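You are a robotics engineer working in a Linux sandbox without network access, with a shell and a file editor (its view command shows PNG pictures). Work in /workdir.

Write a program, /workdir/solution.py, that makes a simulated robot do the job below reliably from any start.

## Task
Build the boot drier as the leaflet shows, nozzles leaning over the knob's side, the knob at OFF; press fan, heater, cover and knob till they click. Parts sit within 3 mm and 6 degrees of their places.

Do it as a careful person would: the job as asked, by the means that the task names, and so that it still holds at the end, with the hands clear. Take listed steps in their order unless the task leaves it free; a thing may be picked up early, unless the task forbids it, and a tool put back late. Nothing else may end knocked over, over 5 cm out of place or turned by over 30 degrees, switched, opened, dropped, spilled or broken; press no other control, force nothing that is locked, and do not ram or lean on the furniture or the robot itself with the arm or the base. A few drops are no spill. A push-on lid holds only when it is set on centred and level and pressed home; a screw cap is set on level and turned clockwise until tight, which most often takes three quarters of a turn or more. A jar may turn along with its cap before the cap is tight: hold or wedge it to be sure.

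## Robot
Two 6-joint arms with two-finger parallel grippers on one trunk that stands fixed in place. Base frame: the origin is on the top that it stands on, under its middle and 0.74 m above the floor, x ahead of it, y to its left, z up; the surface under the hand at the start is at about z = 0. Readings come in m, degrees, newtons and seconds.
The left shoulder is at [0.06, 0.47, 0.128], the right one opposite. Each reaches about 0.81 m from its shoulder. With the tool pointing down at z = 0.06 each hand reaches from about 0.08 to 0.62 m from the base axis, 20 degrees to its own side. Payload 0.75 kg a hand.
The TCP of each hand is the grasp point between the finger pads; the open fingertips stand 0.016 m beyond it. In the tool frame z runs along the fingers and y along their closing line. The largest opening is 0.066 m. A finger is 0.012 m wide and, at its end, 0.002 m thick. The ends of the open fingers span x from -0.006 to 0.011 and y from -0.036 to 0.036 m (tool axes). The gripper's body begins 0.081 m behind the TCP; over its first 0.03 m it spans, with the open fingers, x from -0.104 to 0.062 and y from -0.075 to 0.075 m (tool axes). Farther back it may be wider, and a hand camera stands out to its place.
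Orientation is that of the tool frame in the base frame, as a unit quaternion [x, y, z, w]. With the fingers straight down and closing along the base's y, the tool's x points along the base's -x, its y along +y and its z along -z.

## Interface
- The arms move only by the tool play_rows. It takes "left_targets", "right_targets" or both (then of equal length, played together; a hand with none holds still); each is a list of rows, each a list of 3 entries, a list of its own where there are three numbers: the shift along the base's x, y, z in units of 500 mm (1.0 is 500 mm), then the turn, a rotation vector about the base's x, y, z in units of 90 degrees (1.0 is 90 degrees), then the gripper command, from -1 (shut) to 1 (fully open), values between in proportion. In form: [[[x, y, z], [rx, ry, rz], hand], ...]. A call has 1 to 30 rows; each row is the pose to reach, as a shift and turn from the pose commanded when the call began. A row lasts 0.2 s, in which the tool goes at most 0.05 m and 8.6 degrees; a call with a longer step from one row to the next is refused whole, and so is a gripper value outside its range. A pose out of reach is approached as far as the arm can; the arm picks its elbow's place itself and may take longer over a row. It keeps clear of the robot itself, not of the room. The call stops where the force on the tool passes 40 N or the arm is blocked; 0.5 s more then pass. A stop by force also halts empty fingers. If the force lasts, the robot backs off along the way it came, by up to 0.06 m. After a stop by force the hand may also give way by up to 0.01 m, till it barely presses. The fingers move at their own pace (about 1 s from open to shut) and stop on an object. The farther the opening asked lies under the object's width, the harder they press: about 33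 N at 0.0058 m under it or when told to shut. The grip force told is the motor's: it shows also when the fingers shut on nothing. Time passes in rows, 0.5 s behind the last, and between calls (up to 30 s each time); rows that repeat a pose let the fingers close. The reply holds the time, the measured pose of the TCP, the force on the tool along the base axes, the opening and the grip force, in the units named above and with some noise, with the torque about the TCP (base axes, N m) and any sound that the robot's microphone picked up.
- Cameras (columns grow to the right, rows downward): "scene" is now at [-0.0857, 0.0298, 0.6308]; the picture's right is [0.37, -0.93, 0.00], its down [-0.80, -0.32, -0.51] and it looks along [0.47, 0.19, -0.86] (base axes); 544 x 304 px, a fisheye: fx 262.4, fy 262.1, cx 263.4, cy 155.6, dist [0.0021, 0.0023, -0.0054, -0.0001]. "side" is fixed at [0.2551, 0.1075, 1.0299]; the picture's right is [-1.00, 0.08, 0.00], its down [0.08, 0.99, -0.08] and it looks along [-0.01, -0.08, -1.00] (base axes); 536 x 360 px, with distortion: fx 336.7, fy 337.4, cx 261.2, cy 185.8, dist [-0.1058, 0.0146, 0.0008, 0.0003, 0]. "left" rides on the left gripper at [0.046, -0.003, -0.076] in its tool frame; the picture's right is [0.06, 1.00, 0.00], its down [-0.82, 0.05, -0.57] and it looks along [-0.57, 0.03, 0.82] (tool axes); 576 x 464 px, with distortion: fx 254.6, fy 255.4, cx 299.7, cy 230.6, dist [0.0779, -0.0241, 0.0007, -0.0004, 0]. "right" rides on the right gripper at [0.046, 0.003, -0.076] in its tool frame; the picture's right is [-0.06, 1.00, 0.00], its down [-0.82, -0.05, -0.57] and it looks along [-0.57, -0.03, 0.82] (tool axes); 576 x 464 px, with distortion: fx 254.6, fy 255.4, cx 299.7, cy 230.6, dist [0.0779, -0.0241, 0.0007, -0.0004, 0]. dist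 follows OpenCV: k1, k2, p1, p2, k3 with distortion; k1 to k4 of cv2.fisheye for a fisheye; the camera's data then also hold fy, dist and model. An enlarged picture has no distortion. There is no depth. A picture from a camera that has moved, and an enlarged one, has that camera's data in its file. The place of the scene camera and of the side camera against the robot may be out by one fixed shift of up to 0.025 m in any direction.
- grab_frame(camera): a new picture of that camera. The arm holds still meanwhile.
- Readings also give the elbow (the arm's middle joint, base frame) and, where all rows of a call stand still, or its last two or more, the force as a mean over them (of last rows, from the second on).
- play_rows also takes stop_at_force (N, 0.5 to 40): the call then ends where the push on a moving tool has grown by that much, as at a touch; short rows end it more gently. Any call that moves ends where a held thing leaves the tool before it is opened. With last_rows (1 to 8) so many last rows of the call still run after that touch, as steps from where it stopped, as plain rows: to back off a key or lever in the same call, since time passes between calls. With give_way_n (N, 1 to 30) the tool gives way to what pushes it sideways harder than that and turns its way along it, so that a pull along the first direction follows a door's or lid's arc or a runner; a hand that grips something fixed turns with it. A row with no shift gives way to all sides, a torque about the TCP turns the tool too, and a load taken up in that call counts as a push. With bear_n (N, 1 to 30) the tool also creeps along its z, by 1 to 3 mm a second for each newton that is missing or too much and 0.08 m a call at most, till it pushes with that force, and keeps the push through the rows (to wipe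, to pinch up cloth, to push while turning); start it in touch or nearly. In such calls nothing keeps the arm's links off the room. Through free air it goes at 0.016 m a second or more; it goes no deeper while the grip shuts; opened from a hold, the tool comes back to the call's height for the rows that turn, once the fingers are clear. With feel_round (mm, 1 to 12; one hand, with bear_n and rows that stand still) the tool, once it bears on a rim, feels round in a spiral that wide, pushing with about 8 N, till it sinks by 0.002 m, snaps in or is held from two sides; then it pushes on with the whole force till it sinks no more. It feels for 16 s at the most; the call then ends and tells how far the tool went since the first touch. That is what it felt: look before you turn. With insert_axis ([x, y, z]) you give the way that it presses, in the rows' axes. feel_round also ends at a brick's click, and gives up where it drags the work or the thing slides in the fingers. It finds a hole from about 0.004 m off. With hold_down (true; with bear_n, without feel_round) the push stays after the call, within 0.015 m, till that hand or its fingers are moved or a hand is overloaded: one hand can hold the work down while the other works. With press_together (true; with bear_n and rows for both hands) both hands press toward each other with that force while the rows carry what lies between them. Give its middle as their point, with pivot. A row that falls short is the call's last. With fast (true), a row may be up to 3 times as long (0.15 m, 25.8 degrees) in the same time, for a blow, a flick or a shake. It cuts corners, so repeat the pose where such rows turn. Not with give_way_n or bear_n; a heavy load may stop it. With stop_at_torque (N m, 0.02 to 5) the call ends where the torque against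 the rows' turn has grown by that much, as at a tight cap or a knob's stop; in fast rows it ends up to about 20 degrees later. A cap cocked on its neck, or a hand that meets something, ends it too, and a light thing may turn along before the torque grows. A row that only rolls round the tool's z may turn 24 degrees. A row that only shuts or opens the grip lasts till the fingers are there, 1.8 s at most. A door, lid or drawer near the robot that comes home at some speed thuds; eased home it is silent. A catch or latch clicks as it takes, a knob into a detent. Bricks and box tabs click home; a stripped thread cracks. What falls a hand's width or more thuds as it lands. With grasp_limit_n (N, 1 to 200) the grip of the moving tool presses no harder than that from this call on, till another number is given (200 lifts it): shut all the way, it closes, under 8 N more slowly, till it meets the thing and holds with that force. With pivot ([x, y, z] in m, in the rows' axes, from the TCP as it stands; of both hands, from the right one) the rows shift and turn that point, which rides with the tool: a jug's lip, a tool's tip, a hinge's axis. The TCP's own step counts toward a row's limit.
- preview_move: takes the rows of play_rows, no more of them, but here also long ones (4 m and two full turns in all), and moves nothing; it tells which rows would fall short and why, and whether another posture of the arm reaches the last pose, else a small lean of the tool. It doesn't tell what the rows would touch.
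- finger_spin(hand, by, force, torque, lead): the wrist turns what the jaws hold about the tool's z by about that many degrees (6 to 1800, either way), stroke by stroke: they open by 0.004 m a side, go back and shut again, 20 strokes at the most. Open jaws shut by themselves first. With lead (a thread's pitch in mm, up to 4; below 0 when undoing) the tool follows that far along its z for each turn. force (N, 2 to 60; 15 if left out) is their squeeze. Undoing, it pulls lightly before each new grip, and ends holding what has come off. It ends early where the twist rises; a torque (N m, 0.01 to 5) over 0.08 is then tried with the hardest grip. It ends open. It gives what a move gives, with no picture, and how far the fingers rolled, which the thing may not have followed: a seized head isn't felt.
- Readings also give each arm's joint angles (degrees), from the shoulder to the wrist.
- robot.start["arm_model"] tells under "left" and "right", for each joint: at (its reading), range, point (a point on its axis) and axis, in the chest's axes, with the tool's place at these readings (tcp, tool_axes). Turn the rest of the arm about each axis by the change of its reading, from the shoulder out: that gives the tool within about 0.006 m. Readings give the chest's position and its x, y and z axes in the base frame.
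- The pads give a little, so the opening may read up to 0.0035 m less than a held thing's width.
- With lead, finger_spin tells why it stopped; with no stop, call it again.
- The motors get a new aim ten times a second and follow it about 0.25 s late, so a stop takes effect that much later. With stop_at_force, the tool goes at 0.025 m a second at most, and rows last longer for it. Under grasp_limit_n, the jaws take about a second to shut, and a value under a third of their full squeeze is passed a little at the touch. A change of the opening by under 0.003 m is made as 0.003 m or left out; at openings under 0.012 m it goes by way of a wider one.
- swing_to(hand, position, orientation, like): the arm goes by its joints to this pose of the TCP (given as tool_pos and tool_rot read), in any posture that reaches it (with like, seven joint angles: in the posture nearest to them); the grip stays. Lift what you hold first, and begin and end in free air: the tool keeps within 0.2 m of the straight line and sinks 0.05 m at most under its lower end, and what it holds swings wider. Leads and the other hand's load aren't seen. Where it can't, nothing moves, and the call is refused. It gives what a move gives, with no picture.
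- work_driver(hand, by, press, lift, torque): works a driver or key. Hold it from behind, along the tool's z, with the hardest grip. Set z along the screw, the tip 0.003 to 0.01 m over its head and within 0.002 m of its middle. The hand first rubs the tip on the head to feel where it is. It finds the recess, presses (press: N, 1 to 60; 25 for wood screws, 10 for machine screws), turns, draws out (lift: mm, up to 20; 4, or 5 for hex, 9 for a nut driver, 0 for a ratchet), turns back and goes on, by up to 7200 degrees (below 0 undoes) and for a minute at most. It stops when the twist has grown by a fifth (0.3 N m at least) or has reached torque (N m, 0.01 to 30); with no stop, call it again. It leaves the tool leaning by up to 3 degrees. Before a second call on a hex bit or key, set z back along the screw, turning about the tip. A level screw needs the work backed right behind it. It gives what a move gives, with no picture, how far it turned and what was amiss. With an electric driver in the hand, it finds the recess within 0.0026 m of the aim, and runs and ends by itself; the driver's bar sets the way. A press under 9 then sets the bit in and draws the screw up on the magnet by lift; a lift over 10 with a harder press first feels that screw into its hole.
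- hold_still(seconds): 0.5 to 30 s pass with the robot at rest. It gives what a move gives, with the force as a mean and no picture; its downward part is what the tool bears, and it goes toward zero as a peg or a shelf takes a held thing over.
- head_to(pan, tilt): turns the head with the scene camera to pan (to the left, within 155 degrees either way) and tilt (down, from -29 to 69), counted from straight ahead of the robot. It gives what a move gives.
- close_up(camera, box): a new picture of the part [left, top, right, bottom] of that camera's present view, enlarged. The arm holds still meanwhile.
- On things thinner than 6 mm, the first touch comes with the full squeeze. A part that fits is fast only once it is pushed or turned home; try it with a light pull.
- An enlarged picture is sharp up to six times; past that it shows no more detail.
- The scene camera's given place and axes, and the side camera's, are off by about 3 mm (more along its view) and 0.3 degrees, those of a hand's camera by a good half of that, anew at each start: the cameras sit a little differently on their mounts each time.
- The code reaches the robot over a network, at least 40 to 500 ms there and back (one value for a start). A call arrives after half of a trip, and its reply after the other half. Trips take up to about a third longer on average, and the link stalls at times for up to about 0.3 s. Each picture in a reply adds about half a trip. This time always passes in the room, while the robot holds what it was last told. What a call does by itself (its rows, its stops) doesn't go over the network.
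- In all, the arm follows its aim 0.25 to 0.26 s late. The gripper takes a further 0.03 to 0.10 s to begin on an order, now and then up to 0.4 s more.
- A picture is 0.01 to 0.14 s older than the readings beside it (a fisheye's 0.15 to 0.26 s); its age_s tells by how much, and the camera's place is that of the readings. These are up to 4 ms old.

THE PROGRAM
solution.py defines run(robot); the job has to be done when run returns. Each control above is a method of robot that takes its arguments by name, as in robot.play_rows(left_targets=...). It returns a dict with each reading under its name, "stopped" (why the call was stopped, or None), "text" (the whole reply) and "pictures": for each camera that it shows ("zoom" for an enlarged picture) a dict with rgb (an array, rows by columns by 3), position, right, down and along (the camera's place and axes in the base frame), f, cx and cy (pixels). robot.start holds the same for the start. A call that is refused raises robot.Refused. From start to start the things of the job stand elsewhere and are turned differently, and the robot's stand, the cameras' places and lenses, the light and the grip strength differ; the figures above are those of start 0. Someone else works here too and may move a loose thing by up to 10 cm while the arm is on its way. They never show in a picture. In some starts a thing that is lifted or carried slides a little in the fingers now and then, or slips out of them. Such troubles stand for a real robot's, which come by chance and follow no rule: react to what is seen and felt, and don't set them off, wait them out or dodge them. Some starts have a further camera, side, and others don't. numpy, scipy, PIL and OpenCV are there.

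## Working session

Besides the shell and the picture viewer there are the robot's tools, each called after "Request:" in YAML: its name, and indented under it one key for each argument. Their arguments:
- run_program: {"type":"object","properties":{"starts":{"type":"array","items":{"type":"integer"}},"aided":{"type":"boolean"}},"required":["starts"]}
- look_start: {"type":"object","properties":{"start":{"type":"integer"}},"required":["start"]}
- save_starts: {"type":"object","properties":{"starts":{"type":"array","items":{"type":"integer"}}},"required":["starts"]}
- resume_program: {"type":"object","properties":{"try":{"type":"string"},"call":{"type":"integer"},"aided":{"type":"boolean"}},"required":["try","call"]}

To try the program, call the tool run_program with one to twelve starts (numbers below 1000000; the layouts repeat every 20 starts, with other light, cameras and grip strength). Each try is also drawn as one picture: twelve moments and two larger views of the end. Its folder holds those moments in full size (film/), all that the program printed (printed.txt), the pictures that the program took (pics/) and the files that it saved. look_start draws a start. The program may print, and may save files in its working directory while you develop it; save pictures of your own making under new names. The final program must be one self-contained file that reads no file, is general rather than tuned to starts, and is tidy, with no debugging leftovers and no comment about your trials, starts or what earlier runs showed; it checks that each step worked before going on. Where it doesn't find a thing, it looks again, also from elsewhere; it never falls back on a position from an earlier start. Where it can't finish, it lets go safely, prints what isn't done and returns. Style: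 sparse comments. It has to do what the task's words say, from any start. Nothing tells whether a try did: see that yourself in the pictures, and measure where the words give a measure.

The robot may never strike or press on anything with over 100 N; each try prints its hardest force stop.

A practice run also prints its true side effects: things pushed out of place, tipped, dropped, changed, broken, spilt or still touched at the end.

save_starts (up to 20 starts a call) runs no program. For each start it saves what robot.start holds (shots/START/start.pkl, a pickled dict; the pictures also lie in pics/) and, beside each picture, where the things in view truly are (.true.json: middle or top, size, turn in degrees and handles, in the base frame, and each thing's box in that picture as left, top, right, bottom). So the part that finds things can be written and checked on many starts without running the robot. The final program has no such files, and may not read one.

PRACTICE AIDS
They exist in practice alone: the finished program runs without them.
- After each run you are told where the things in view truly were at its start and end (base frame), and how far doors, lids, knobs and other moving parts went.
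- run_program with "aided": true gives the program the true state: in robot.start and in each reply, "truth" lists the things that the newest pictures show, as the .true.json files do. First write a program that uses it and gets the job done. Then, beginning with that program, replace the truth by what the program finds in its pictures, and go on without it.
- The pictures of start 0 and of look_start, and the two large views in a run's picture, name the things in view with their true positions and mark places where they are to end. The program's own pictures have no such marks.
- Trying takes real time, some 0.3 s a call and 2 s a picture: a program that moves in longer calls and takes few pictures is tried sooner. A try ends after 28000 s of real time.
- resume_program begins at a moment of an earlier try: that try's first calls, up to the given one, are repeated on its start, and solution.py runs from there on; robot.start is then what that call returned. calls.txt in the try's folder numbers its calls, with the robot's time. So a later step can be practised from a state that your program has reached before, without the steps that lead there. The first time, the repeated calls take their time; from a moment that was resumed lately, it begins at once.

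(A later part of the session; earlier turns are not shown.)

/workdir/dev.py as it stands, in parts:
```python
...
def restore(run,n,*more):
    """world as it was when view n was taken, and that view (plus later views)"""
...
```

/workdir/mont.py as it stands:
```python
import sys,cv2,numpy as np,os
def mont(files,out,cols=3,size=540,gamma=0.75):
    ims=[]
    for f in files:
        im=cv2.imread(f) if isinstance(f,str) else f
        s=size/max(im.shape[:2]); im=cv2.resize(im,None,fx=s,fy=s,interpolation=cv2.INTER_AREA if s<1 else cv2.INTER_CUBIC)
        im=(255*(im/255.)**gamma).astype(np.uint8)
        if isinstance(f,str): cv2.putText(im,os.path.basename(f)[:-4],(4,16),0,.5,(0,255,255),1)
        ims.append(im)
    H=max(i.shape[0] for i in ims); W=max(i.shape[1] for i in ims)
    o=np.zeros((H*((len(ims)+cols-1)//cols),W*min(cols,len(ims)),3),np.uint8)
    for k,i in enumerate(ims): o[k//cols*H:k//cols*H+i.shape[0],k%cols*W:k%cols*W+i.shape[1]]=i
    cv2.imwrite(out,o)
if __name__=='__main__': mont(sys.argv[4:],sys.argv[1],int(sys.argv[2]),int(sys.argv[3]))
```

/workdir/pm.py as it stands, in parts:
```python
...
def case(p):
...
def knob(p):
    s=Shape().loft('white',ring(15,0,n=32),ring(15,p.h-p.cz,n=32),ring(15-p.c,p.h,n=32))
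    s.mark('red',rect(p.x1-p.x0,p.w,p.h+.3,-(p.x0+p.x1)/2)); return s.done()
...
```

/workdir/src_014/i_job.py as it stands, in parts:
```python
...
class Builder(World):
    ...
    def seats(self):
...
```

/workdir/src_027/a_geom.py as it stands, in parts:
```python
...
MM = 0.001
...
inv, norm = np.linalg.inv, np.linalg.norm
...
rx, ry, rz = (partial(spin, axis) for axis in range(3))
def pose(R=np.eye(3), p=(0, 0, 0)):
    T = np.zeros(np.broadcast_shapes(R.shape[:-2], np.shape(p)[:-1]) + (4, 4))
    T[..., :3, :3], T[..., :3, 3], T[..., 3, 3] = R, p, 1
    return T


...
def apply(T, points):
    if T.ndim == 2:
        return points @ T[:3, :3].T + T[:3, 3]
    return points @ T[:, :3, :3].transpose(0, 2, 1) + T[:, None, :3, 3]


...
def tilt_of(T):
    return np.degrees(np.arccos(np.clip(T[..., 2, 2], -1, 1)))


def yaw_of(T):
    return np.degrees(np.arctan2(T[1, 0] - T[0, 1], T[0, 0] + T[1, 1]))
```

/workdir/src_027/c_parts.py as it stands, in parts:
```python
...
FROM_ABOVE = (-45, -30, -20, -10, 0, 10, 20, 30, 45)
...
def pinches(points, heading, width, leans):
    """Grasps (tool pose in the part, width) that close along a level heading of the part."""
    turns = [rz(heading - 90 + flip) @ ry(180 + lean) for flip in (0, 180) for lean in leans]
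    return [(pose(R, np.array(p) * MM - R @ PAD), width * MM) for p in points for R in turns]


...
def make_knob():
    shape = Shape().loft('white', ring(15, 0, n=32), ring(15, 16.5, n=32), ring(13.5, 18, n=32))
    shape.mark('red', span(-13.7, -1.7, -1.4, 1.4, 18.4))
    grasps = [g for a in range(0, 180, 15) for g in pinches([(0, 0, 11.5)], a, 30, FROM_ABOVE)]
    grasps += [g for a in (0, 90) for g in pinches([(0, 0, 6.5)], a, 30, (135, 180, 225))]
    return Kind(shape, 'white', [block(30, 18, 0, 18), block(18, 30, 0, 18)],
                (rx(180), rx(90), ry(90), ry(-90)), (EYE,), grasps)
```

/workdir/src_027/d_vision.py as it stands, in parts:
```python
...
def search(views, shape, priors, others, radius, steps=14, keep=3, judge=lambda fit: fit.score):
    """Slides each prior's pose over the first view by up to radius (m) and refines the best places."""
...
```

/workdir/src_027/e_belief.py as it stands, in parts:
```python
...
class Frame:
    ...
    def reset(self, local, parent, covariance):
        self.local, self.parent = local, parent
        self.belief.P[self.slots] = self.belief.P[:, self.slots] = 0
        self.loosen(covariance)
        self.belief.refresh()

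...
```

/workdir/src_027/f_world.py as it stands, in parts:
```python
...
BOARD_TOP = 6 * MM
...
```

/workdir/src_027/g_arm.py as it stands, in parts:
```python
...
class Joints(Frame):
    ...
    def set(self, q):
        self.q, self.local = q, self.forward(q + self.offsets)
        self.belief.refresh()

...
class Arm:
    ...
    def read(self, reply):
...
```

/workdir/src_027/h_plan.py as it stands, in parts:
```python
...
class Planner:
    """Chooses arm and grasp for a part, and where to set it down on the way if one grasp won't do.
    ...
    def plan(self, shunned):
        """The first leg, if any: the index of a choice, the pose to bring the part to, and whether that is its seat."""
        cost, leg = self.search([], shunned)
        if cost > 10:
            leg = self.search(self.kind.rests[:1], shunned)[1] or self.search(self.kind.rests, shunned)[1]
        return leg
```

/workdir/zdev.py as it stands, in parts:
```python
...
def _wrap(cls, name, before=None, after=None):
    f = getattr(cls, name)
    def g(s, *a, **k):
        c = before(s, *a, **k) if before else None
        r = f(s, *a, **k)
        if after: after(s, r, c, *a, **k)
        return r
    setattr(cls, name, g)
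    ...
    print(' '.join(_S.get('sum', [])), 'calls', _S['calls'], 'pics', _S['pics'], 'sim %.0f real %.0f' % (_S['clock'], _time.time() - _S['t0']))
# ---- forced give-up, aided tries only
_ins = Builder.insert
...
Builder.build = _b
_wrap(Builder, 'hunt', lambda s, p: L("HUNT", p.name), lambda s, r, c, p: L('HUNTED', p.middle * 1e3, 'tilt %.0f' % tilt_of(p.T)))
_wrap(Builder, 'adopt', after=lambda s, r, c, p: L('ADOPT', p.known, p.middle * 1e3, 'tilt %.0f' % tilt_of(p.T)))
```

```bash
cd /workdir && cat src/f_world.py; head -40 p7.py; ls runs/029_start5005/film; sed -n 600,612p runs/029_start5005/calls.txt
```

```text
# ---------------------------------------------------------------- finding things

BOARD_TOP = 6 * MM
MODEL_ERROR, GROUP_ERROR = spread(0.15, 0.1), spread(1.0, 0.3)
FAINT, SEEN, CLEAR = 0.22, 0.3, 0.65  # shares of an outline that match
VISIBLE = 20  # pixels of outline
PERCHES = np.array([14, 38, 62]) * MM  # heights at which a fallen part may lie on something
PERCHED = spread((40, 40, 15), (12, 12, 30))


class Trouble(Exception):
    pass


class NoWay(Trouble):
    pass


def camera_pose(picture):
    u, _, v = np.linalg.svd(np.c_[picture['right'], picture['down'], picture['along']])
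    return pose(u @ v, picture['position'])


def pointer_error(view, T):
    """By how many degrees the knob's red mark is turned from where this pose has it."""
    angles = np.arange(-180, 180, 2)
    points = apply(pose(rz(angles)), np.array([(-r, 0, 18.4) for r in range(6, 13)]) * MM)
    logs = np.log(view.sample(view.project(points @ T[:3, :3].T + T[:3, 3]), 1.0) + 8)
    red = (logs[..., 0] - logs[..., 1]).mean(1)
    red -= np.median(red)
    if red.max() < 0.15 or (red > 0.5 * red.max()).mean() > 0.12 or (view.camera - T)[:3, 3] @ T[:3, 2] < 0:
        return 0
    return np.degrees(np.angle(np.maximum(red - 0.5 * red.max(), 0) @ np.exp(1j * np.radians(angles))))


class World:
    """The things on the table, and the head camera that finds them."""

    def __init__(self, robot):
        self.robot, self.belief, self.arms = robot, Belief(), []
        self.eye = Frame(self.belief, covariance=spread(12, 0.3))
        thing = partial(Thing, self.belief)
        self.board, self.leaflet = thing('board', make_board()), thing('leaflet', make_leaflet())
        self.stand = thing('stand', make_stand(), at(70, 165, 0), self.board, spread((1, 1, 0.1), 0.3))
        self.case, self.cover = thing('case', make_case()), thing('cover', make_cover())
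        self.filter, self.heater = thing('filter', make_filter()), thing('heater', make_heater())
        self.fan, self.knob = thing('fan', make_fan()), thing('knob', make_knob())
        tube, nozzle, base = make_tube(), make_nozzle(), make_column(115, 70, 130, 106)
        self.tubes = [thing('tube', tube) for _ in range(2)]
        self.nozzles = [thing('nozzle', nozzle) for _ in range(2)]
        self.parts = [self.cover, *self.tubes, self.filter, self.heater, self.fan, *self.nozzles, self.knob]
        self.columns = [thing('post', make_column(50, 42, 450, 44), EYE),
                        thing('base', base, at(60, 470, 0)), thing('base', base, at(60, -470, 0))]
        self.things = [self.board, self.leaflet, self.stand, self.case, *self.parts, *self.columns]
        self.lens, self.balance = None, 0

    def aim_head(self, pan=0, tilt=62):
        self.robot.head_to(pan=pan, tilt=tilt)
        self.robot.hold_still(seconds=0.5)
        error = delta(camera_pose(self.lens), self.eye.T) if self.lens else np.zeros(6)
        self.eye.loosen(spread(1, 0.2) if self.lens else 0)
        self.lens = self.robot.grab_frame(camera='scene')['pictures']['scene']
        self.eye.local = moved(camera_pose(self.lens), error)
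        self.belief.refresh()

    def zoom(self, point, radius):
        """An enlarged head-camera picture of what lies within the radius of a point."""
        lens, p = self.lens, apply(inv(self.eye.T), np.array(point, float))
        centre = lens['f'] * np.arctan2(norm(p[:2]), p[2]) * unit(p[:2]) + [lens['cx'], lens['cy']]
        size = np.array(lens['rgb'].shape[1::-1])
        half = np.clip(lens['f'] * radius / norm(p), 45, size[1] / 2)
        centre = np.clip(centre, half, size - half)
        box = np.r_[centre - half, centre + half].astype(int).tolist()
        return View(self.robot.close_up(camera='scene', box=box)['pictures']['zoom'], self.eye)

    def overview(self):
        return [self.zoom((0.27, y, 0), 0.26) for y in (0.225, -0.205)]

    def around(self, *things):
        """Everything else that may show beside or in front of these things."""
        scene = [(t.kind.shape, t.T) for t in self.things if t.known and t not in things]
        return scene + [piece for arm in self.arms if arm.tips not in things for piece in arm.pieces()]

    def expect(self, thing, view):
        """How a view measures a thing; its distance is told by its size, which is known only so well."""
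        H, S = self.belief.between(thing, view.frame, thing.T[:3, 3])
        depth = np.r_[thing.middle - view.camera[:3, 3], 0, 0, 0] * 0.15 * MM / thing.kind.shape.radius
        return H, S + MODEL_ERROR + np.outer(depth, depth)

    def observe(self, views, thing, start=None, moves=(), company=(), witness=()):
        """Fits a thing near where it is expected and learns from that; None if it is out of sight.

        Moves are shifts and turns, in its parent's axes, that it may have made unnoticed; the witness,
        views from elsewhere, has a say in whether it did.
        Things in its company are fitted as one piece with it, which is less exact but hard to mistake."""
        def backing(fit):
            priors = [(fit.T, self.expect(thing, view)[1] + fit.covariance) for view in witness]
            return fit.support + sum(Fit([view], shape, fit.T, others, prior, (6, 4.5, 3, 2.5, 2, 1.5)).support
                                     for view, prior in zip(witness, priors))

        T, others = thing.T, self.around(thing, *company)
        shape = merge([(t.kind.shape, inv(T) @ t.T) for t in (thing, *company)])
        outlines = [(o.evidence(), o) for view in views for o in [Outline(view, shape, T, others, 150)]]
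        outlines = [o for evidence, o in sorted(outlines, key=lambda pair: -pair[0]) if evidence > VISIBLE]
        if not outlines:
            return None
        views, moves = [o.view for o in outlines], np.reshape(moves, (-1, 6))
        thing.loosen(moves.T @ moves / 400)
        H, S = self.expect(thing, views[0])
        S = S + GROUP_ERROR * bool(company)
        J = outlines[0].jacobian(T)
        given = start is not None
        blur = 1.0 if given else np.sqrt(((J @ S) * J).sum(1).mean())
        if blur > 4:
            depth = np.median(views[0].local(apply(T, outlines[0].points))[:, 2])
            errors = np.random.default_rng(0).multivariate_normal(np.zeros(6), S, min(int(blur / 10), 8))
            priors = [(moved(T, d), S) for d in (np.zeros(6), *errors, *-errors)]
            fit = search(views, shape, priors, others, min(4 * blur * depth / views[0].f, 0.06))
            start, blur = fit and fit.T, 1.0
        windows = np.geomspace(max(3, 2.5 * blur), 1.5, 5)
        fit = Fit(views, shape, T if start is None else start, others, (T, S), windows)
        angle = pointer_error(views[0], fit.T) if thing is self.knob and not given else 0
        if abs(angle) > (5 if views[0].frame is self.eye else 1.5):
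            twist = np.r_[0, 0, 0, thing.local[:3, 2] * angle]
            thing.loosen(np.outer(twist, twist))
            return self.observe(views, thing, fit.T @ pose(rz(angle)), moves)
        least = FAINT if len(moves) else SEEN
        if len(moves) and fit.score < CLEAR:
            steps = moves @ np.kron(np.eye(2), thing.base[:3, :3]).T
            rival = self.rival(views, shape, T, others, S, steps)
            if rival.score > max(fit.score + 0.05, SEEN) and backing(rival) > backing(fit) + 2 * VISIBLE:
                thing.loosen(4 * moves.T @ moves + spread(0.3, 0.5))
                fit, S = rival, rival.prior[1]
        if fit.score < least:
            return False
        self.belief.absorb(H, S, delta(T, fit.T), fit.covariance)
        return True

    def rival(self, views, shape, T, others, S, steps):
        """The best fit if a thing has moved by some such steps."""
        prior = T, S + 4 * steps.T @ steps + spread(0.3, 0.5)
        fits = [Fit(views, shape, moved(T, 1.5 * d), others, prior, (10, 7, 4, 2.5), 120)
                for d in (*steps, *-steps, np.zeros(6))]
        if max(fit.score for fit in fits) < CLEAR:
            guesses = [(moved(T, k * d), prior[1]) for d in steps for k in (-5, -2.5, 1, 2.5, 5)]
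            fits += filter(None, [search(views, shape, guesses, others, 18 * MM, keep=4)])
        return Fit(views, shape, max(fits, key=lambda fit: fit.score).T, others, prior, (3, 2.5, 2, 1.5))

    def orient(self, views):
        """Learns where a camera is from all that stands on the table."""
        held = [arm.held for arm in self.arms]
        things = [t for t in (self.stand, self.case, *self.parts) if t.known and t not in held]
        return self.observe(views, self.board, company=things)

    def in_case(self, kind, T):
        """Whether a thing that stood so would reach into the case."""
        points = apply(inv(self.case.T) @ T, kind.hull)
        return self.case.known and (np.abs(points + [0, 0.026, 0]) < [0.1, 0.064, 0.02]).all(1).any()

    def resting(self, kind, T, doubt=4 * MM):
        """The pose lowered onto board or table, with its covariance; near the board's edge also tipped."""
        corners = apply(T, kind.shape.corners)
        floor = corners[:, 2].min()
        low = corners[corners[:, 2] < floor + 4 * MM]
        spot = apply(inv(self.board.T), low)[:, :2]
        inset = np.array([0.135, 0.35]) - np.abs(spot)
        if inset.min() > doubt or inset.min(1).max() < -doubt:
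            return [(shifted(T, UP * (BOARD_TOP * (inset.min() > 0) - floor)), spread((40, 40, 0.5), (0.7, 0.7, 30)))]
        axis = inset.min(0).argmin()
        outward, foot = self.board.T[:3, axis] * np.sign(spot[:, axis].mean()), (low.min(0) + low.max(0)) / 2
        tip = min(np.degrees(1.8 * BOARD_TOP / np.ptp(low @ outward)), 20)
        tipped = pose(turn(np.cross(UP, outward) * tip), foot * [1, 1, 0] + UP * BOARD_TOP) @ shifted(T, -foot)
        return [(P, spread((40, 40, 2.5), (0.7 * tip, 0.7 * tip, 30)))
                for P in (shifted(T, UP * (BOARD_TOP - floor)), tipped)]

    def upright(self, T, kind):
        """The rest of a kind that is nearest to a pose, at the same place and heading."""
        rest = max(kind.rests, key=lambda r: r[2, :3] @ T[2, :3])
        level = pose(rz(yaw_of(T @ inv(rest)))) @ rest
        return shifted(level, apply(T, kind.shape.middle) - apply(level, kind.shape.middle))

    def mismatch(self, rgb, paint):
        """How unlike a paint these colours are, allowing for shade."""
        d = ((np.log(rgb + 8) - self.balance - paint) @ OPPONENT.T).astype(np.float32)
        d[..., 0] *= np.where(d[..., 0] < 0, 0.25, 0.5)
        return (d * d).sum(-1)

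    def painted(self, view, paint):
        """The pixels of a view that look most like this paint."""
        names = ('board', 'table', 'dark', 'white', 'orange', 'red', 'blue', 'teal')
        return np.argmin([self.mismatch(view.smooth(1.0), PAINT[n]) for n in names], 0) == names.index(paint)

    def explained(self, view, shape, T, others):
        """The share of the disc round a shape whose colours the shape accounts for and nothing else does."""
        centre, line = apply(T, shape.middle), np.linspace(-1, 1, 36)
        grid = np.stack(np.meshgrid(line, line), -1).reshape(-1, 2)
        uv = view.project(centre + grid @ view.camera[:3, :2].T * shape.radius)
        uv = uv[view.inside(uv)]
        if not len(uv):
            return 0
        _, colour, owner = view.cast([(shape, T), *others], uv)
        seen, behind = view.sample(uv[None], 1.0)[0], view.cast([(shape, shifted(T, UP * 9)), *others], uv)[1]
        there, absent = self.mismatch(seen, colour), self.mismatch(seen, behind)
        return ((absent - there) / (absent + there + 0.02))[owner == 0].sum() / len(grid)

    def places(self, view, z):
        return view.on_level(np.stack(np.meshgrid(*map(np.arange, view.size)), -1), z)

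    def seeds(self, views, thing):
        """Where the views show most of a thing's paint that no known thing accounts for."""
        kind, found = thing.kind, []
        for view in views:
            places = self.places(view, BOARD_TOP + kind.shape.middle[2])
            mask = self.painted(view, kind.paint) & (np.abs(places[..., :2] - [0.3, 0]) < [0.32, 0.5]).all(-1)
            mask = mask.astype(np.float32)
            for other in self.things:
                alike = kind.paint in (['dark'] if other is self.case else other.kind.shape.colours)
                if other.known and (alike or other is self.leaflet or other in self.columns):
                    hull = cv2.convexHull(view.project(apply(other.T, other.kind.shape.corners)).astype(np.int32))
                    cv2.fillConvexPoly(mask, hull, 0)
                    cv2.polylines(mask, [hull], True, 0, 5)
            distance = norm(view.on_level(view.c, 0) - view.camera[:3, 3])
            sigma = min(0.405 * kind.shape.radius, 0.036) * view.f / distance
            mass = cv2.GaussianBlur(mask, (0, 0), sigma, borderType=cv2.BORDER_CONSTANT)
            rows, columns = np.nonzero((mass == cv2.dilate(mass, np.ones((15, 15)))) & (mass > 0.03))
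            found += zip(mass[rows, columns], places[rows, columns])
        chosen = []
        for _, place in sorted(found, key=lambda f: -f[0]):
            if all(norm(place - other) > 0.03 for other in chosen):
                chosen.append(place)
        return chosen[:4]

    def match(self, view, thing, place):
        """The best fit of a thing that rests, in any way, about the line of sight to a place.

        Only a hand camera is near enough to tell the height of what has fallen onto something."""
        kind, fits = thing.kind, []
        pixel, others = view.project(place), self.around(thing)
        ground = [(self.board.kind.shape, self.board.T)]

        def merit(fit):
            return fit.score * self.explained(view, kind.shape, fit.T, others)

        for rest, perched in product(kind.rests, {False, view.frame is not self.eye}):
            middle = apply(rest, kind.shape.middle)
            feet = [view.on_level(pixel, z + middle[2]) - middle for z in (PERCHES if perched else [BOARD_TOP])]
            step = np.clip(0.45 / norm(apply(rest, kind.shape.corners)[:, :2], axis=1).max(), 7, 20)
            poses = [pose(rz(a), foot) @ rest for foot in feet for a in np.arange(0, 360, step)]
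            if perched:
                priors = [(T, PERCHED) for T in poses]
            else:
                priors = [prior for T in poses for prior in self.resting(kind, T, 12 * MM)]
            radius = 0.014 + 0.35 * kind.shape.radius
            fit = search([view], kind.shape, priors, others if perched else ground, radius, 11, 4, merit)
            if fit and (perched or not self.in_case(kind, fit.T)):
                priors = [(fit.T, PERCHED)] if perched else self.resting(kind, self.upright(fit.T, kind))
                prior = min(priors, key=lambda p: norm(delta(p[0], fit.T)[3:]))
                fit = Fit([view], kind.shape, fit.T, others, prior, (5, 4, 3, 2, 1.5))
                fit.merit = merit(fit) * 0.85 ** (perched + (rest is not kind.rests[0]))
                fits.append(fit)
        return max(fits, key=lambda fit: fit.merit, default=None)

    def find(self, views, thing, zoom):
        thing.known, best = False, None
        for place in self.seeds(views, thing):
            view = zoom(place, 1.3 * thing.kind.shape.radius)
            fit = self.match(view, thing, place)
            if fit and fit.score > SEEN and fit.merit > 0.012 and (best is None or fit.merit > best[0].merit):
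                best = fit, view
            if best and best[0].merit > 0.03 and best[0].score > 0.42:
                break
        if best:
            fit, view = best
            thing.reset(fit.prior[0], None, fit.prior[1])
            thing.known = bool(self.observe([view], thing, fit.T))
        return thing.known

    def find_board(self, views):
        places = np.concatenate([self.places(view, BOARD_TOP)[::3, ::3].reshape(-1, 3) for view in views])
        rgb = np.concatenate([view.smooth(1.0)[::3, ::3].reshape(-1, 3) for view in views])
        logs, inside = np.log(rgb + 8), (np.abs(places[:, :2] - [0.3, 0]) < [0.27, 0.45]).all(1)
        table = np.median(logs[inside], axis=0)
        tint = logs - table
        green = inside & (tint[:, 1] - tint[:, 0] > 0.2) & (tint[:, 2] - tint[:, 0] < 0.6) & (tint[:, 1] > -1.1)
        if green.sum() < 500:
            return False
        self.balance = np.median(logs[green], axis=0) - PAINT['board']
        PAINT['table'] = np.median(logs[inside & (places[:, 0] < 0.14)], axis=0) - self.balance
        centre = np.percentile(places[green], (2, 98), axis=0).mean(0)
        return self.settle(views, self.board, [pose(rz(a), centre) for a in range(-9, 10, 3)],
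                           spread((30, 30, 0.1), (0.05, 0.05, 5)), 0.04)

    def find_leaflet(self, views):
        feet = [self.board.T @ at(180, y, -6) for y in range(-150, 151, 50)]
        guesses = [T @ pose(rz(a)) for T in feet for a in (-6, -3, 0, 3, 6)]
        return self.settle(views, self.leaflet, guesses, spread((40, 40, 0.5), (0.3, 1, 5)), 0.03,
                           lambda fit: fit.score * ((inv(self.board.T) @ fit.T)[0, 3] > 0.147))

    def settle(self, views, thing, guesses, covariance, radius, judge=lambda fit: fit.score):
        """Finds a big flat thing from a few guesses."""
        thing.reset(guesses[0], None, covariance)
        S, others = self.expect(thing, views[0])[1], self.around(thing)
        fits = [search(order, thing.kind.shape, [(T, S) for T in guesses], others, radius, 14, 6, judge)
                for order in (views, views[::-1])]
        fit = max(filter(None, fits), key=judge, default=None)
        thing.known = fit is not None and fit.score > 0.6 * SEEN
        if thing.known:
            thing.reset(fit.prior[0], None, covariance)
            if not self.observe(views, thing, fit.T):
                thing.reset(fit.T, None, covariance)
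        return thing.known
exec(open('dev.py').read())
import re
def sim(run):
    log=open('runs/%s/log.txt'%run).read()
    i=log.index('PICK'); n=int(re.findall(r'obs v(\d+)',log[:i])[-1]); out=[]
    w,v=restore(run,n)
    for si,ri in ((0,1),(1,1),(8,1),(8,2)):
        seat=w.seats[si]; part=seat.parts[0]; T0=part.T
        part.reset(pose(rz(37),(0.15,0.12,0.0))@part.kind.rests[ri],None,0); legs=0; t=time.time()
        try:
            while 1:
                k,T,final=Planner(w,part,seat).plan([]); legs+=1
                if final or legs>5: break
                part.reset(T,None,0)
        except Trouble as e: legs='X'
        part.reset(T0,None,0); out.append('%s%d:%s(%.0fs)'%(part.name,ri,legs,time.time()-t))
    return out
for run in sys.argv[1:]: print(run,*sim(run),flush=True)
00_0s.png
01_46s.png
02_103s.png
03_171s.png
04_266s.png
05_421s.png
06_651s.png
07_802s.png
08_993s.png
09_1032s.png
10_1068s.png
11_1100s.png
600 971.6 s hold_still
601 971.8 s close_up
602 971.9 s close_up
603 979.8 s play_rows
604 986.4 s play_rows
605 993.0 s play_rows
606 993.7 s play_rows
607 994.5 s swing_to
608 999.9 s play_rows
609 1000.0 s close_up
610 1002.0 s head_to
611 1003.1 s hold_still
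612 1003.2 s grab_frame
```

```bash
cd /workdir && cat dev.py; sed -n 300,318p src/g_arm.py; ls -d runs/*/snaps.bin | tail -40 | tr '\n' ' '; nproc; diff -r src src_027 && echo same
```

```text
import glob,pickle,time,sys,os
for f in sorted(glob.glob('/workdir/src/*.py')): exec(compile(open(f).read(),f,'exec'))
from mont import mont
np.set_printoptions(precision=2,suppress=True,linewidth=180)
def camof(p):
    u,_,v=np.linalg.svd(np.c_[p['right'],p['down'],p['along']]); return pose(u@v,p['position'])
def draw(view,shape,T,others=(),s=2,img=None,col=None):
    im=cv2.resize(view.rgb[:,:,::-1],None,fx=s,fy=s,interpolation=cv2.INTER_CUBIC) if img is None else img
    o=Outline(view,shape,T,others,700)
    if len(o.points)<2: return im
    uv,n=o.project(T); off,rate=o.match(T,2)
    for p,of,r in zip(uv,off,rate):
        cv2.circle(im,tuple(np.round(((p+.5)*s-.5)*8).astype(int).tolist()),int(6*s),col or((0,255,0) if abs(of)<1.2 and r>.25 else (255,0,255)),-1,cv2.LINE_AA,3)
    return im
U=np.array([1e3,1e3,1e3,1,1,1])
import json
def truth(start):
    best=[]
    for c in('side','scene'):
        t=json.load(open('/workdir/shots/%d/pics/000_%s.true.json'%(start%20,c)))['things']
        best+=[x for x in t if not any(x['name']==y['name'] and x['centre']==y['centre'] for y in best)]
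    return best
import zlib
_SN={}
class _R:
    start=pickle.load(open('/workdir/shots/0/start.pkl','rb'))
def snaps(run):
    if run not in _SN:
        f=open(glob.glob('/workdir/runs/%s/snaps.bin'%run)[0],'rb'); _SN[run]=out=[]
        try:
            while 1: out.append(pickle.load(f))
        except EOFError: pass
    return _SN[run]
def restore(run,n,*more):
    """world as it was when view n was taken, and that view (plus later views)"""
    w=Builder(_R); fr=w.belief.frames; get=lambda n: pickle.loads(zlib.decompress(snaps(run)[n-1])); s=get(n); at_=lambda i: None if i is None else fr[i]
    w.belief.P=s['P']; w.balance=s['balance']; PAINT['table']=s['table']; w.lens=dict(s['lens'],rgb=_R.start['pictures']['scene']['rgb'])
    for f,(local,parent,known) in zip(fr,s['frames']):
        f.local,f.parent=local,at_(parent)
        if known is not None: f.known=known
    for a,(q,off,gap,width,held,mount,opening) in zip(w.arms,s['arms']):
        a.joints.offsets=off; a.joints.set(q); a.gap,a.width,a.held,a.mount,a.opening=gap,width,at_(held),mount,opening
    for x,(p,sn,j) in zip(w.seats,s['seats']): x.part,x.snapped,x.jammed=at_(p),sn,j
    w.belief.refresh(); vs=[]
    for k in (n,*more):
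        s=get(k); vs.append(View(dict(s['pic'],rgb=cv2.imdecode(np.frombuffer(s['pic']['jpg'],np.uint8),1)),fr[s['frame']]))
    return (w,*vs)
    def back_off(self):
        """Gets clear of whatever the hand has met."""
        if not self.parked:
            if self.tool.T[2, 3] < 0.25:
                with suppress(Trouble):
                    self.rise(LIFT)
            self.anchor()

    def look(self, point=None, radius=0):
        """A hand-camera picture, once the arm has come to rest: all that it sees, or enlarged round a point."""
        self.call(self.robot.hold_still, seconds=0.5)
        size = np.array(self.lens['rgb'].shape[1::-1])
        centre = half = size / 2
        if point is not None:
            p = apply(inv(self.camera.T), point)
            half = np.clip(self.lens['f'] * radius / p[2], 60, size[1] / 2)
            centre = np.clip(self.lens['f'] * p[:2] / p[2] + [self.lens['cx'], self.lens['cy']], half, size - half)
        box = np.r_[centre - half, centre + half].astype(int).tolist()
        return View(self.robot.close_up(camera=self.name, box=box)['pictures']['zoom'], self.camera)
runs/023_start100/snaps.bin runs/023_start102/snaps.bin runs/023_start103/snaps.bin runs/023_start104/snaps.bin runs/023_start41/snaps.bin runs/023_start52/snaps.bin runs/023_start53/snaps.bin runs/023_start54/snaps.bin runs/023_start55/snaps.bin runs/023_start56/snaps.bin runs/023_start57/snaps.bin runs/023_start58/snaps.bin runs/024_start41/snaps.bin runs/024_start53/snaps.bin runs/024_start54/snaps.bin runs/024_start55/snaps.bin runs/025_start105/snaps.bin runs/025_start106/snaps.bin runs/025_start107/snaps.bin runs/025_start108/snaps.bin runs/025_start109/snaps.bin runs/025_start110/snaps.bin runs/025_start53/snaps.bin runs/025_start54/snaps.bin runs/025_start55/snaps.bin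 runs/025_start73/snaps.bin runs/025_start74/snaps.bin runs/025_start75/snaps.bin runs/026_start111/snaps.bin runs/026_start112/snaps.bin runs/026_start116/snaps.bin runs/026_start117/snaps.bin runs/026_start118/snaps.bin runs/026_start119/snaps.bin runs/026_start120/snaps.bin runs/026_start121/snaps.bin runs/026_start122/snaps.bin runs/026_start123/snaps.bin runs/026_start124/snaps.bin runs/026_start130/snaps.bin 2
same
```

```bash
cd /workdir && grep -l "DROP knob" runs/*/log.txt; for f in $(grep -l "DROP knob" runs/*/log.txt); do echo == $f; grep -nE "DROP knob|TROUBLE|PICK.* knob|SET knob|INSERT knob|SEATED knob|TRUE.*knob|GAVE|ADOPT|HUNT" $f | awk '/DROP knob/{p=1} p' | cut -c1-170 | head -14; done | head -120
```

```text
runs/021_start10/log.txt
runs/021_start12/log.txt
runs/021_start15/log.txt
runs/021_start17/log.txt
runs/021_start3/log.txt
runs/021_start6/log.txt
runs/022_start16/log.txt
== runs/021_start10/log.txt
921:837 1305 DROP knob [248.9 229.6  71.5] tilt 5
922:839 1309 TROUBLE ('dev drop',)
933:858 1323    TRUE pick timer knob {'centre': [0.241, 0.228, 0.015], 'yaw': 9.0, 'tilt': 0, 'foot_top_z': [0.006, 0.025]}
934:858 1323 PICK left knob 30 lean 19 [249.1 226.4  15.1] tilt 1
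952:878 1364 INSERT knob lean 20
999:912 1406 SEATED knob snap True done True [ 0.   0.  -0.8  0.  -0.  -0.7]
1009:931 1424    TRUE pick timer knob {'centre': [0.274, -0.034, 0.049], 'yaw': -91.0, 'tilt': 0, 'foot_top_z': [0.04, 0.059]}
1012:933 1438 TROUBLE ("the left arm doesn't get there",)
1028:971 1468 HUNT tube
1035:982 1492 HUNTED [348.2  82.1 117.7] tilt 0
1036:982 1492    TRUE pick timer knob {'centre': [0.274, -0.035, 0.049], 'yaw': -91.0, 'tilt': 0, 'foot_top_z': [0.04, 0.059]}
1039:984 1501 TROUBLE ("the left arm doesn't get there",)
1054:1032 1547 HUNT tube
1059:1038 1572 HUNTED [369.7  72.6  94.8] tilt 3
== runs/021_start12/log.txt
981:742 1279 DROP knob [240.6 258.4  22.1] tilt 0
982:744 1283 TROUBLE ('dev drop',)
992:761 1297 SET knob [300. 300.   6.]
1008:775 1328    TRUE pick timer knob {'centre': [0.3, 0.3, 0.015], 'yaw': 120.0, 'tilt': 0, 'foot_top_z': [0.006, 0.025]}
1009:775 1328 PICK left knob 30 lean 20 [300.5 299.3  14.8] tilt 0
1026:793 1359 SET knob [300. 300.   6.]
1041:809 1388    TRUE pick timer knob {'centre': [0.298, 0.3, 0.015], 'yaw': 78.0, 'tilt': 0, 'foot_top_z': [0.006, 0.025]}
1042:809 1388 PICK left knob 30 lean 20 [299.8 300.   15. ] tilt 0
1060:828 1416 INSERT knob lean 19
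1119:867 1467 SEATED knob snap True done True [-0.   0.  -0.   0.9 -0.3 -0.8]
== runs/021_start15/log.txt
633:671 842 DROP knob [231.4 139.3  64.7] tilt 1
634:673 846 TROUBLE ('dev drop',)
655:721 885 TROUBLE ("can't find the case",)
674:766 919 TROUBLE ("can't find the case",)
693:811 955 TROUBLE ("can't find the case",)
712:856 990 TROUBLE ("can't find the case",)
713:856 990    TRUE gave up timer knob {'centre': [0.219, 0.14, 0.015], 'yaw': 70.0, 'tilt': 0, 'foot_top_z': [0.006, 0.025]}
714:856 990 GAVE UP
735:901 1025 TROUBLE ("can't find the case",)
754:946 1059 TROUBLE ("can't find the case",)
773:991 1093 TROUBLE ("can't find the case",)
== runs/021_start17/log.txt
669:863 1459 DROP knob [242.9 131.3  70. ] tilt 0
670:865 1464 TROUBLE ('dev drop',)
687:931 1537 TROUBLE ("can't find the case",)
705:996 1616 TROUBLE ("can't find the case",)
722:1061 1693 TROUBLE ("can't find the case",)
740:1125 1770 TROUBLE ("can't find the case",)
741:1125 1770    TRUE gave up timer knob {'centre': [0.242, 0.132, 0.051], 'yaw': -168.0, 'tilt': 0, 'foot_top_z': [0.041, 0.06]}
742:1125 1770 GAVE UP
762:1190 1850 TROUBLE ("can't find the case",)
781:1255 1931 TROUBLE ("can't find the case",)
799:1320 2013 TROUBLE ("can't find the case",)
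== runs/021_start3/log.txt
1173:1028 2039 DROP knob [251.6  94.2  98.5] tilt 14
1175:1030 2044 TROUBLE ('dev drop',)
1188:1068 2084 TROUBLE ("can't find the case",)
1198:1099 2131 TROUBLE ("can't find the case",)
1208:1132 2170 TROUBLE ("can't find the case",)
1220:1173 2212 TROUBLE ("can't find the case",)
1221:1173 2212    TRUE gave up timer knob {'centre': [-0.07, 1.71, -0.725], 'yaw': -100.0, 'tilt': 90, 'foot_top_z': [-0.742, -0.708]}
1222:1173 2212 GAVE UP
1238:1209 2268 TROUBLE ("can't find the case",)
1248:1245 2312 TROUBLE ("can't find the case",)
1258:1281 2354 TROUBLE ("can't find the case",)
== runs/021_start6/log.txt
989:795 1193 DROP knob [266.9  10.5  96.5] tilt 1
990:797 1198 TROUBLE ('dev drop',)
1005:841 1233 HUNT knob
1007:842 1233 TROUBLE ('no room',)
1011:849 1255 HUNTED [268.1   6.3  42.3] tilt 0
1012:849 1255 TROUBLE ('no way to hold the knob',)
1023:866 1273    TRUE pick timer knob {'centre': [0.265, 0.008, 0.049], 'yaw': -82.0, 'tilt': 0, 'foot_top_z': [0.04, 0.059]}
1024:866 1273 PICK right knob 30 lean 1 [268.1  10.3  47.7] tilt 1
1043:887 1318 SET knob [ 300. -180.    6.]
1057:902 1352    TRUE pick timer knob {'centre': [0.297, -0.181, 0.015], 'yaw': -140.0, 'tilt': 0, 'foot_top_z': [0.006, 0.025]}
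1058:902 1352 PICK right knob 30 lean 21 [ 300.7 -179.3   15. ] tilt 1
1074:919 1376 INSERT knob lean 21
1125:957 1420 SEATED knob snap True done True [-0.   0.1 -0.7 -0.1 -0.1 -0.6]
== runs/022_start16/log.txt
1089:848 1267 DROP knob [155.2  37.6  64.3] tilt 2
1090:850 1271 TROUBLE ('dev drop',)
1095:855 1285 ADOPT True [156.9  38.9  44.9] tilt 1
1139:899 1330 SEATED knob snap True done True [ 0.1 -0.7 -1.2 -0.6 -2.  -9.9]
```

```bash
cd /workdir && cat > q1.py <<'E'
exec(open('dev.py').read())
import re
def world(run):
    log=open('runs/%s/log.txt'%run).read()
    i=re.search(r'PICK \w+ knob',log).start(); n=int(re.findall(r'obs v(\d+)',log[:i])[-1])
    w,v=restore(run,n)
    for a in w.arms: a.held=None; a.joints.set(a.home)
    return w
def legs(w,T,verbose=False):
    seat=w.seats[8]; part=w.knob; part.reset(T,None,0); part.known=True; out=[]
    for _ in range(6):
        for tight in (False,True):
            p=Planner(w,part,seat,None,tight); leg=p.plan([])
            if leg: break
        else: return out+['X']
        k,T,final=leg; arm,g,_=p.choices[k]
        out.append('%s%.0f%s'%(arm.name[0],180-tilt_of(part.T@g),'t'*tight))
        if final: return out
        part.reset(T,None,0)
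    return out+['?']
if __name__=='__main__':
    w=world('025_start105'); print(w.case.T[:3,3]*1e3,yaw_of(w.case.T), apply(inv(w.case.T),np.array([.306,-.131,.015]))*1e3)
    for a in range(0,90,15):
        t=time.time(); print(a,legs(w,pose(rz(a),(.306,-.131,.006))@w.knob.kind.rests[1]),'%.0fs'%(time.time()-t),flush=True)
    t=time.time(); print('upright',legs(w,pose(rz(0),(.306,-.131,.006))@w.knob.kind.rests[0]),'%.0fs'%(time.time()-t))
    t=time.time(); print('free flipped',legs(w,pose(rz(0),(.306,-.25,.006))@w.knob.kind.rests[1]),'%.0fs'%(time.time()-t))
E
python3 q1.py
```

```text
[270.39  -0.26   7.85] -14.984482754227576 [  68.19 -117.01    8.45]
0 ['r45', 'r60', 'r20'] 3s
15 ['r45t', 'r45', 'r20'] 5s
30 ['X'] 3s
45 ['X'] 3s
60 ['X'] 3s
75 ['r45', 'r60', 'r20'] 3s
upright ['r20'] 1s
free flipped ['r45', 'r45', 'r20'] 3s
```

```bash
cd /workdir && cat > q2.py <<'E'
exec(open('q1.py').read().split("if __name__")[0])
old=make_knob().grasps
new=old[:-12]+[g for a in range(0,180,15) for g in pinches([(0,0,6.5)],a,30,(135,180,225))]
rng=np.random.default_rng(int(sys.argv[1]))
for run in sys.argv[2:]:
    w=world(run); res=[]
    for i in range(8):
        # beside the case's walls, within 5 cm
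        while 1:
            p=rng.uniform([-170,-160],[170,110]); d=norm(np.maximum(np.abs(p-[0,-26])-[108,72],0))
            if 17<d<60: break
        P=apply(w.case.T,np.r_[p*MM,0]); P[2]=BOARD_TOP*(np.abs(apply(inv(w.board.T),P)[:2])<[.135,.35]).all()
        if norm(P[:2])<0.09: continue
        r=[1,1,1,2][i%4]; T=pose(rz(rng.uniform(0,360)),P)@w.knob.kind.rests[r]; o=[]
        for g in (old,new):
            w.knob.kind.grasps=g; t=time.time(); o.append('%s(%.0fs)'%('-'.join(legs(w,T)),time.time()-t))
        print(run,'rest',r,p.round(),'gap %.0f'%(d-15),(P*1e3).round(),*o,flush=True)
E
export OMP_NUM_THREADS=1 OPENBLAS_NUM_THREADS=1
timeout 560 python3 q2.py 1 025_start105 025_start106 025_start108 026_start111 > q2a.txt 2>&1 & timeout 560 python3 q2.py 2 026_start116 026_start117 026_start120 026_start123 > q2b.txt 2>&1; wait; cat q2a.txt q2b.txt
```

```text
025_start105 rest 1 [ 4. 97.] gap 36 [299.  92.   6.] l45-l60-r20(3s) l45-l60-r20(4s)
025_start105 rest 1 [153. -76.] gap 30 [ 398. -113.    6.] r0-r45-r45-r20(4s) r0-r45-r45-r20(5s)
025_start105 rest 1 [  17. -153.] gap 40 [ 247. -152.    6.] r45-r45-r20(3s) r45-r45-r20(3s)
025_start105 rest 2 [ -16. -124.] gap 11 [ 223. -116.    6.] X(3s) r47t-r45-r20(5s)
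025_start105 rest 1 [ -5. 105.] gap 44 [293. 102.   6.] l0-l45-l60-r20(5s) l0-l45-l60-r20(6s)
025_start105 rest 1 [ -76. -117.] gap 4 [167. -93.   6.] X(3s) r45t-r45-r20(5s)
025_start105 rest 1 [   5. -129.] gap 16 [ 242. -126.    6.] r45-r45-r20(3s) r45-r45-r20(3s)
025_start105 rest 2 [-149.   13.] gap 26 [130.  51.   0.] X(3s) X(4s)
025_start106 rest 1 [-120.   61.] gap 4 [406. 148.   6.] l45-l45-l20(3s) l45-l45-l20(4s)
025_start106 rest 1 [-142.   71.] gap 27 [416. 170.   6.] X(3s) l0-l45-l45-l20(6s)
025_start106 rest 1 [128. -33.] gap 5 [ 314. -101.    6.] r45-r45-r20(3s) r45-r45-r20(4s)
025_start106 rest 2 [-168.   14.] gap 45 [359. 195.   6.] l60-l20(1s) l60-l20(1s)
025_start106 rest 1 [104. 100.] gap 39 [447. -76.   6.] r0-r45-r60-r20(6s) r0-r45-r60-r20(6s)
025_start106 rest 1 [-6. 82.] gap 21 [427.  34.   6.] X(4s) X(4s)
025_start106 rest 1 [  30. -153.] gap 40 [193.  -4.   0.] r0t-r45-r45-r20(7s) r0-r45-r45-r20(6s)
025_start106 rest 2 [142.  63.] gap 24 [ 410. -115.    6.] r61t-r20(3s) r61t-r20(4s)
025_start108 rest 1 [ 113. -143.] gap 30 [379. -86.   6.] r45-r45-r20(3s) r45-r45-r20(3s)
025_start108 rest 1 [ -27. -131.] gap 18 [239. -81.   6.] r45-r45-r20(3s) r45-r45-r20(3s)
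025_start108 rest 1 [ -83. -140.] gap 27 [184. -93.   0.] r0-r45-r45-r20(4s) r0-r45-r45-r20(5s)
025_start108 rest 2 [-126.  -58.] gap 3 [136. -14.   0.] X(3s) X(4s)
025_start108 rest 1 [29. 67.] gap 6 [285. 119.   6.] l45-l45-r20(4s) l45-l45-r20(4s)
025_start108 rest 1 [ -45. -130.] gap 17 [221. -81.   6.] r45t-r45-r20(4s) r0-r45-r45-r20(6s)
025_start108 rest 1 [160.  49.] gap 37 [417. 108.   6.] l45-l45-r20(4s) l45-l45-r20(4s)
025_start108 rest 2 [142.  26.] gap 19 [400.  85.   6.] l47t-r20(3s) l47t-r20(3s)
026_start111 rest 1 [-144.  -28.] gap 21 [154. 159.   0.] l45-l45-l20(3s) l45-l45-l20(4s)
026_start111 rest 1 [-119.  101.] gap 41 [277. 203.   6.] l45-l45-l20(4s) l45-l45-l20(4s)
026_start111 rest 1 [-70.  69.] gap 8 [275. 144.   6.] l45-l45-l20(3s) l45-l45-l20(4s)
026_start111 rest 2 [161.   9.] gap 38 [340. -86.   6.] r45-r45-r20(4s) r45-r45-r20(4s)
026_start111 rest 1 [-36.  94.] gap 33 [314. 127.   6.] l45-l45-l20(3s) l45-l45-l20(4s)
026_start111 rest 1 [166.  45.] gap 43 [373. -71.   6.] r45-r60-r20(4s) r45-r60-r20(4s)
026_start111 rest 1 [-164.  -27.] gap 41 [145. 178.   0.] l45-l45-l20(3s) l45-l45-l20(4s)
026_start111 rest 2 [-81.  69.] gap 8 [270. 154.   6.] X(4s) X(4s)
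026_start116 rest 1 [ 107. -135.] gap 22 [91. 80.  0.] l45-l45-l20(3s) l45-l45-l20(4s)
026_start116 rest 1 [-151.  -86.] gap 28 [349. 132.   6.] l45-l45-l20(3s) l45-l45-l20(4s)
026_start116 rest 1 [  21. -119.] gap 6 [176.  98.   0.] X(3s) l45-l45-l45-l20(6s)
026_start116 rest 2 [ 45. 101.] gap 40 [ 237. -115.    6.] r45-r45-r20(4s) r45-r45-r20(4s)
026_start116 rest 1 [133.  49.] gap 10 [ 137. -100.    0.] r0-r45-r45-r20(6s) r0-r45-r45-r20(7s)
026_start116 rest 1 [144. -33.] gap 21 [ 95. -29.   0.] r45t-l45-l20(5s) r45t-l45-l20(6s)
026_start116 rest 1 [-134. -132.] gap 27 [315. 168.   6.] l45-l45-l20(3s) l45-l45-l20(4s)
026_start116 rest 2 [131.  24.] gap 8 [129. -76.   0.] r60-r20(2s) r60-r20(2s)
026_start117 rest 1 [133.   6.] gap 10 [187.  41.   0.] X(3s) r45t-r45-l20(5s)
026_start117 rest 1 [ -96. -133.] gap 20 [381. 227.   6.] X(3s) l0-l45-l60-l20(5s)
026_start117 rest 1 [135.  65.] gap 18 [199. -18.   0.] r0t-r45-r45-l20(6s) r0t-r45-r45-l20(7s)
026_start117 rest 2 [161.  -0.] gap 38 [159.  41.   0.] X(3s) X(3s)
026_start117 rest 1 [  35. -130.] gap 17 [253. 195.   6.] l0-l45-l45-l20(5s) l0-l45-l45-l20(5s)
026_start117 rest 1 [ 113. -133.] gap 21 [176. 181.   0.] l45-l45-l20(3s) l45-l45-l20(3s)
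026_start117 rest 1 [ 1. 93.] gap 32 [335. -15.   6.] r45-l45-l20(3s) r45-l45-l20(3s)
026_start117 rest 2 [  2. 100.] gap 39 [336. -22.   6.] r47t-l20(2s) r47t-l20(2s)
026_start120 rest 1 [-156.  -80.] gap 33 [144. -66.   0.] r45-r45-r20(3s) r45-r45-r20(3s)
026_start120 rest 1 [  97. -157.] gap 44 [406. -36.   6.] r45-r60-r20(3s) r45-r60-r20(3s)
026_start120 rest 1 [-132. -144.] gap 38 [ 191. -116.    0.] r45-r45-r20(3s) r45-r45-r20(3s)
026_start120 rest 2 [-153.  -55.] gap 30 [136. -42.   0.] X(3s) r47t-r45-r20(5s)
026_start120 rest 1 [-150. -104.] gap 27 [159. -86.   0.] r45-r45-r20(3s) r45-r45-r20(3s)
026_start120 rest 1 [  92. -143.] gap 30 [396. -25.   6.] r45-r60-r20(3s) r45-r60-r20(4s)
026_start120 rest 1 [137.  74.] gap 25 [351. 192.   6.] l0-l45-l45-r20(5s) l0-l45-l45-r20(6s)
026_start120 rest 2 [  39. -137.] gap 24 [345. -41.   6.] r47t-r20(3s) r47t-r20(3s)
026_start123 rest 1 [161.   3.] gap 38 [154.  44.   0.] l45-l45-l20(3s) l45-l45-l20(3s)
026_start123 rest 1 [-155.   78.] gap 42 [472. -20.   6.] X(3s) r45t-l45-l20(5s)
026_start123 rest 1 [138.  21.] gap 15 [177.  27.   0.] X(3s) r45-r45-r45-l20(6s)
026_start123 rest 2 [ 108. -128.] gap 15 [202. 177.   0.] l45t-l45-l20(5s) l45t-l45-l20(5s)
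026_start123 rest 1 [151. -94.] gap 28 [161. 141.   0.] l45-l45-l20(3s) l45-l45-l20(4s)
026_start123 rest 1 [-140.  -33.] gap 17 [454.  91.   6.] X(3s) X(4s)
026_start123 rest 1 [133. -95.] gap 10 [178. 143.   0.] l0-l45-l45-l20(5s) l0-l45-l45-l20(6s)
026_start123 rest 2 [157.  32.] gap 34 [159.  15.   0.] X(3s) X(4s)
```

```bash
cd /workdir && grep -c 'X(' q2a.txt q2b.txt; cat q2a.txt q2b.txt | awk '{o+=($(NF-1)~/X/); n+=($NF~/X/)} END{print "old",o,"new",n,"of",NR}'
python3 - <<'E'
p='src/c_parts.py'; s=open(p).read()
a="""    grasps = [g for a in range(0, 180, 15) for g in pinches([(0, 0, 11.5)], a, 30, FROM_ABOVE)]
    grasps += [g for a in (0, 90) for g in pinches([(0, 0, 6.5)], a, 30, (135, 180, 225))]
"""
b="""    grasps = [g for z, leans in ((11.5, FROM_ABOVE), (6.5, (135, 180, 225))) for a in range(0, 180, 15)
              for g in pinches([(0, 0, z)], a, 30, leans)]
"""
assert a in s; open(p,'w').write(s.replace(a,b))
# logging only
z=open('zdev.py').read(); open('zdev_giveup.py','w').write(z)
open('zdev.py','w').write(z.split('# ---- forced give-up')[0]+z[z.index("_wrap(Builder, 'hunt'"):])
E
bash mk.sh; tail -n 4 solution.py | cut -c1-150
```

```text
q2a.txt:7
q2b.txt:9
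old 16 new 7 of 64
    except Exception: L(_tb.format_exc()); print(_tb.format_exc()[-500:])
    print(' '.join(_S.get('sum', [])), 'calls', _S['calls'], 'pics', _S['pics'], 'sim %.0f real %.0f' % (_S['clock'], _time.time() - _S['t0']))
_wrap(Builder, 'hunt', lambda s, p: L("HUNT", p.name), lambda s, r, c, p: L('HUNTED', p.middle * 1e3, 'tilt %.0f' % tilt_of(p.T)))
_wrap(Builder, 'adopt', after=lambda s, r, c, p: L('ADOPT', p.known, p.middle * 1e3, 'tilt %.0f' % tilt_of(p.T)))
```

Request:
run_program:
  starts: [5005]

```text
start 5005: the program ran to its end; ended at 1118 s after 722 calls; force stops 0; side effects: none; picture: runs/030_start5005/film.png
truly, at the start (base frame, m): drier case middle [0.27, -0.026, 0.034], turned -15.0 degrees; air filter middle [0.36, 0.14, 0.024], turned -90.0 degrees; air tube middle [0.399, -0.327, 0.061], turned -18.0 degrees; toe nozzle middle [0.387, 0.212, 0.04], turned -3.0 degrees; air tube middle [0.287, -0.321, 0.061], turned -18.0 degrees; toe nozzle middle [0.182, -0.323, 0.04], turned 105.0 degrees; fan wheel middle [0.208, 0.178, 0.021], turned 19.0 degrees; heater block middle [0.205, 0.255, 0.015], turned -165.0 degrees; drier cover middle [0.29, -0.215, 0.022], turned 0.0 degrees; timer knob middle [0.293, 0.219, 0.015], turned 162.0 degrees; drier kit board middle [0.29, -0.025, 0.008], turned -90.0 degrees; drier leaflet middle [0.557, 0.065, 0.133], turned -95.0 degrees
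truly, at the end (base frame, m): drier case middle [0.27, -0.026, 0.034], turned -15.0 degrees; air filter middle [0.206, 0.017, 0.036], turned -15.0 degrees; air tube middle [0.333, -0.018, 0.12], turned -15.0 degrees; toe nozzle middle [0.215, 0.004, 0.189], turned -15.0 degrees; air tube middle [0.218, 0.014, 0.12], turned -15.0 degrees; toe nozzle middle [0.33, -0.028, 0.189], turned -15.0 degrees; fan wheel middle [0.268, 0.0, 0.039], turned -135.0 degrees; heater block middle [0.336, -0.018, 0.035], turned -15.0 degrees; drier cover middle [0.276, -0.002, 0.071], turned -15.0 degrees; timer knob middle [0.316, -0.085, 0.049], turned -14.0 degrees
Trouble: stopped in row 8 (left hand): the held thing left the tool; the commanded pose is now the measured one
The boot drier is built.
fil fan hea cov tub tub noz noz kno calls 722 pics 223 sim 1114 real 1307
```

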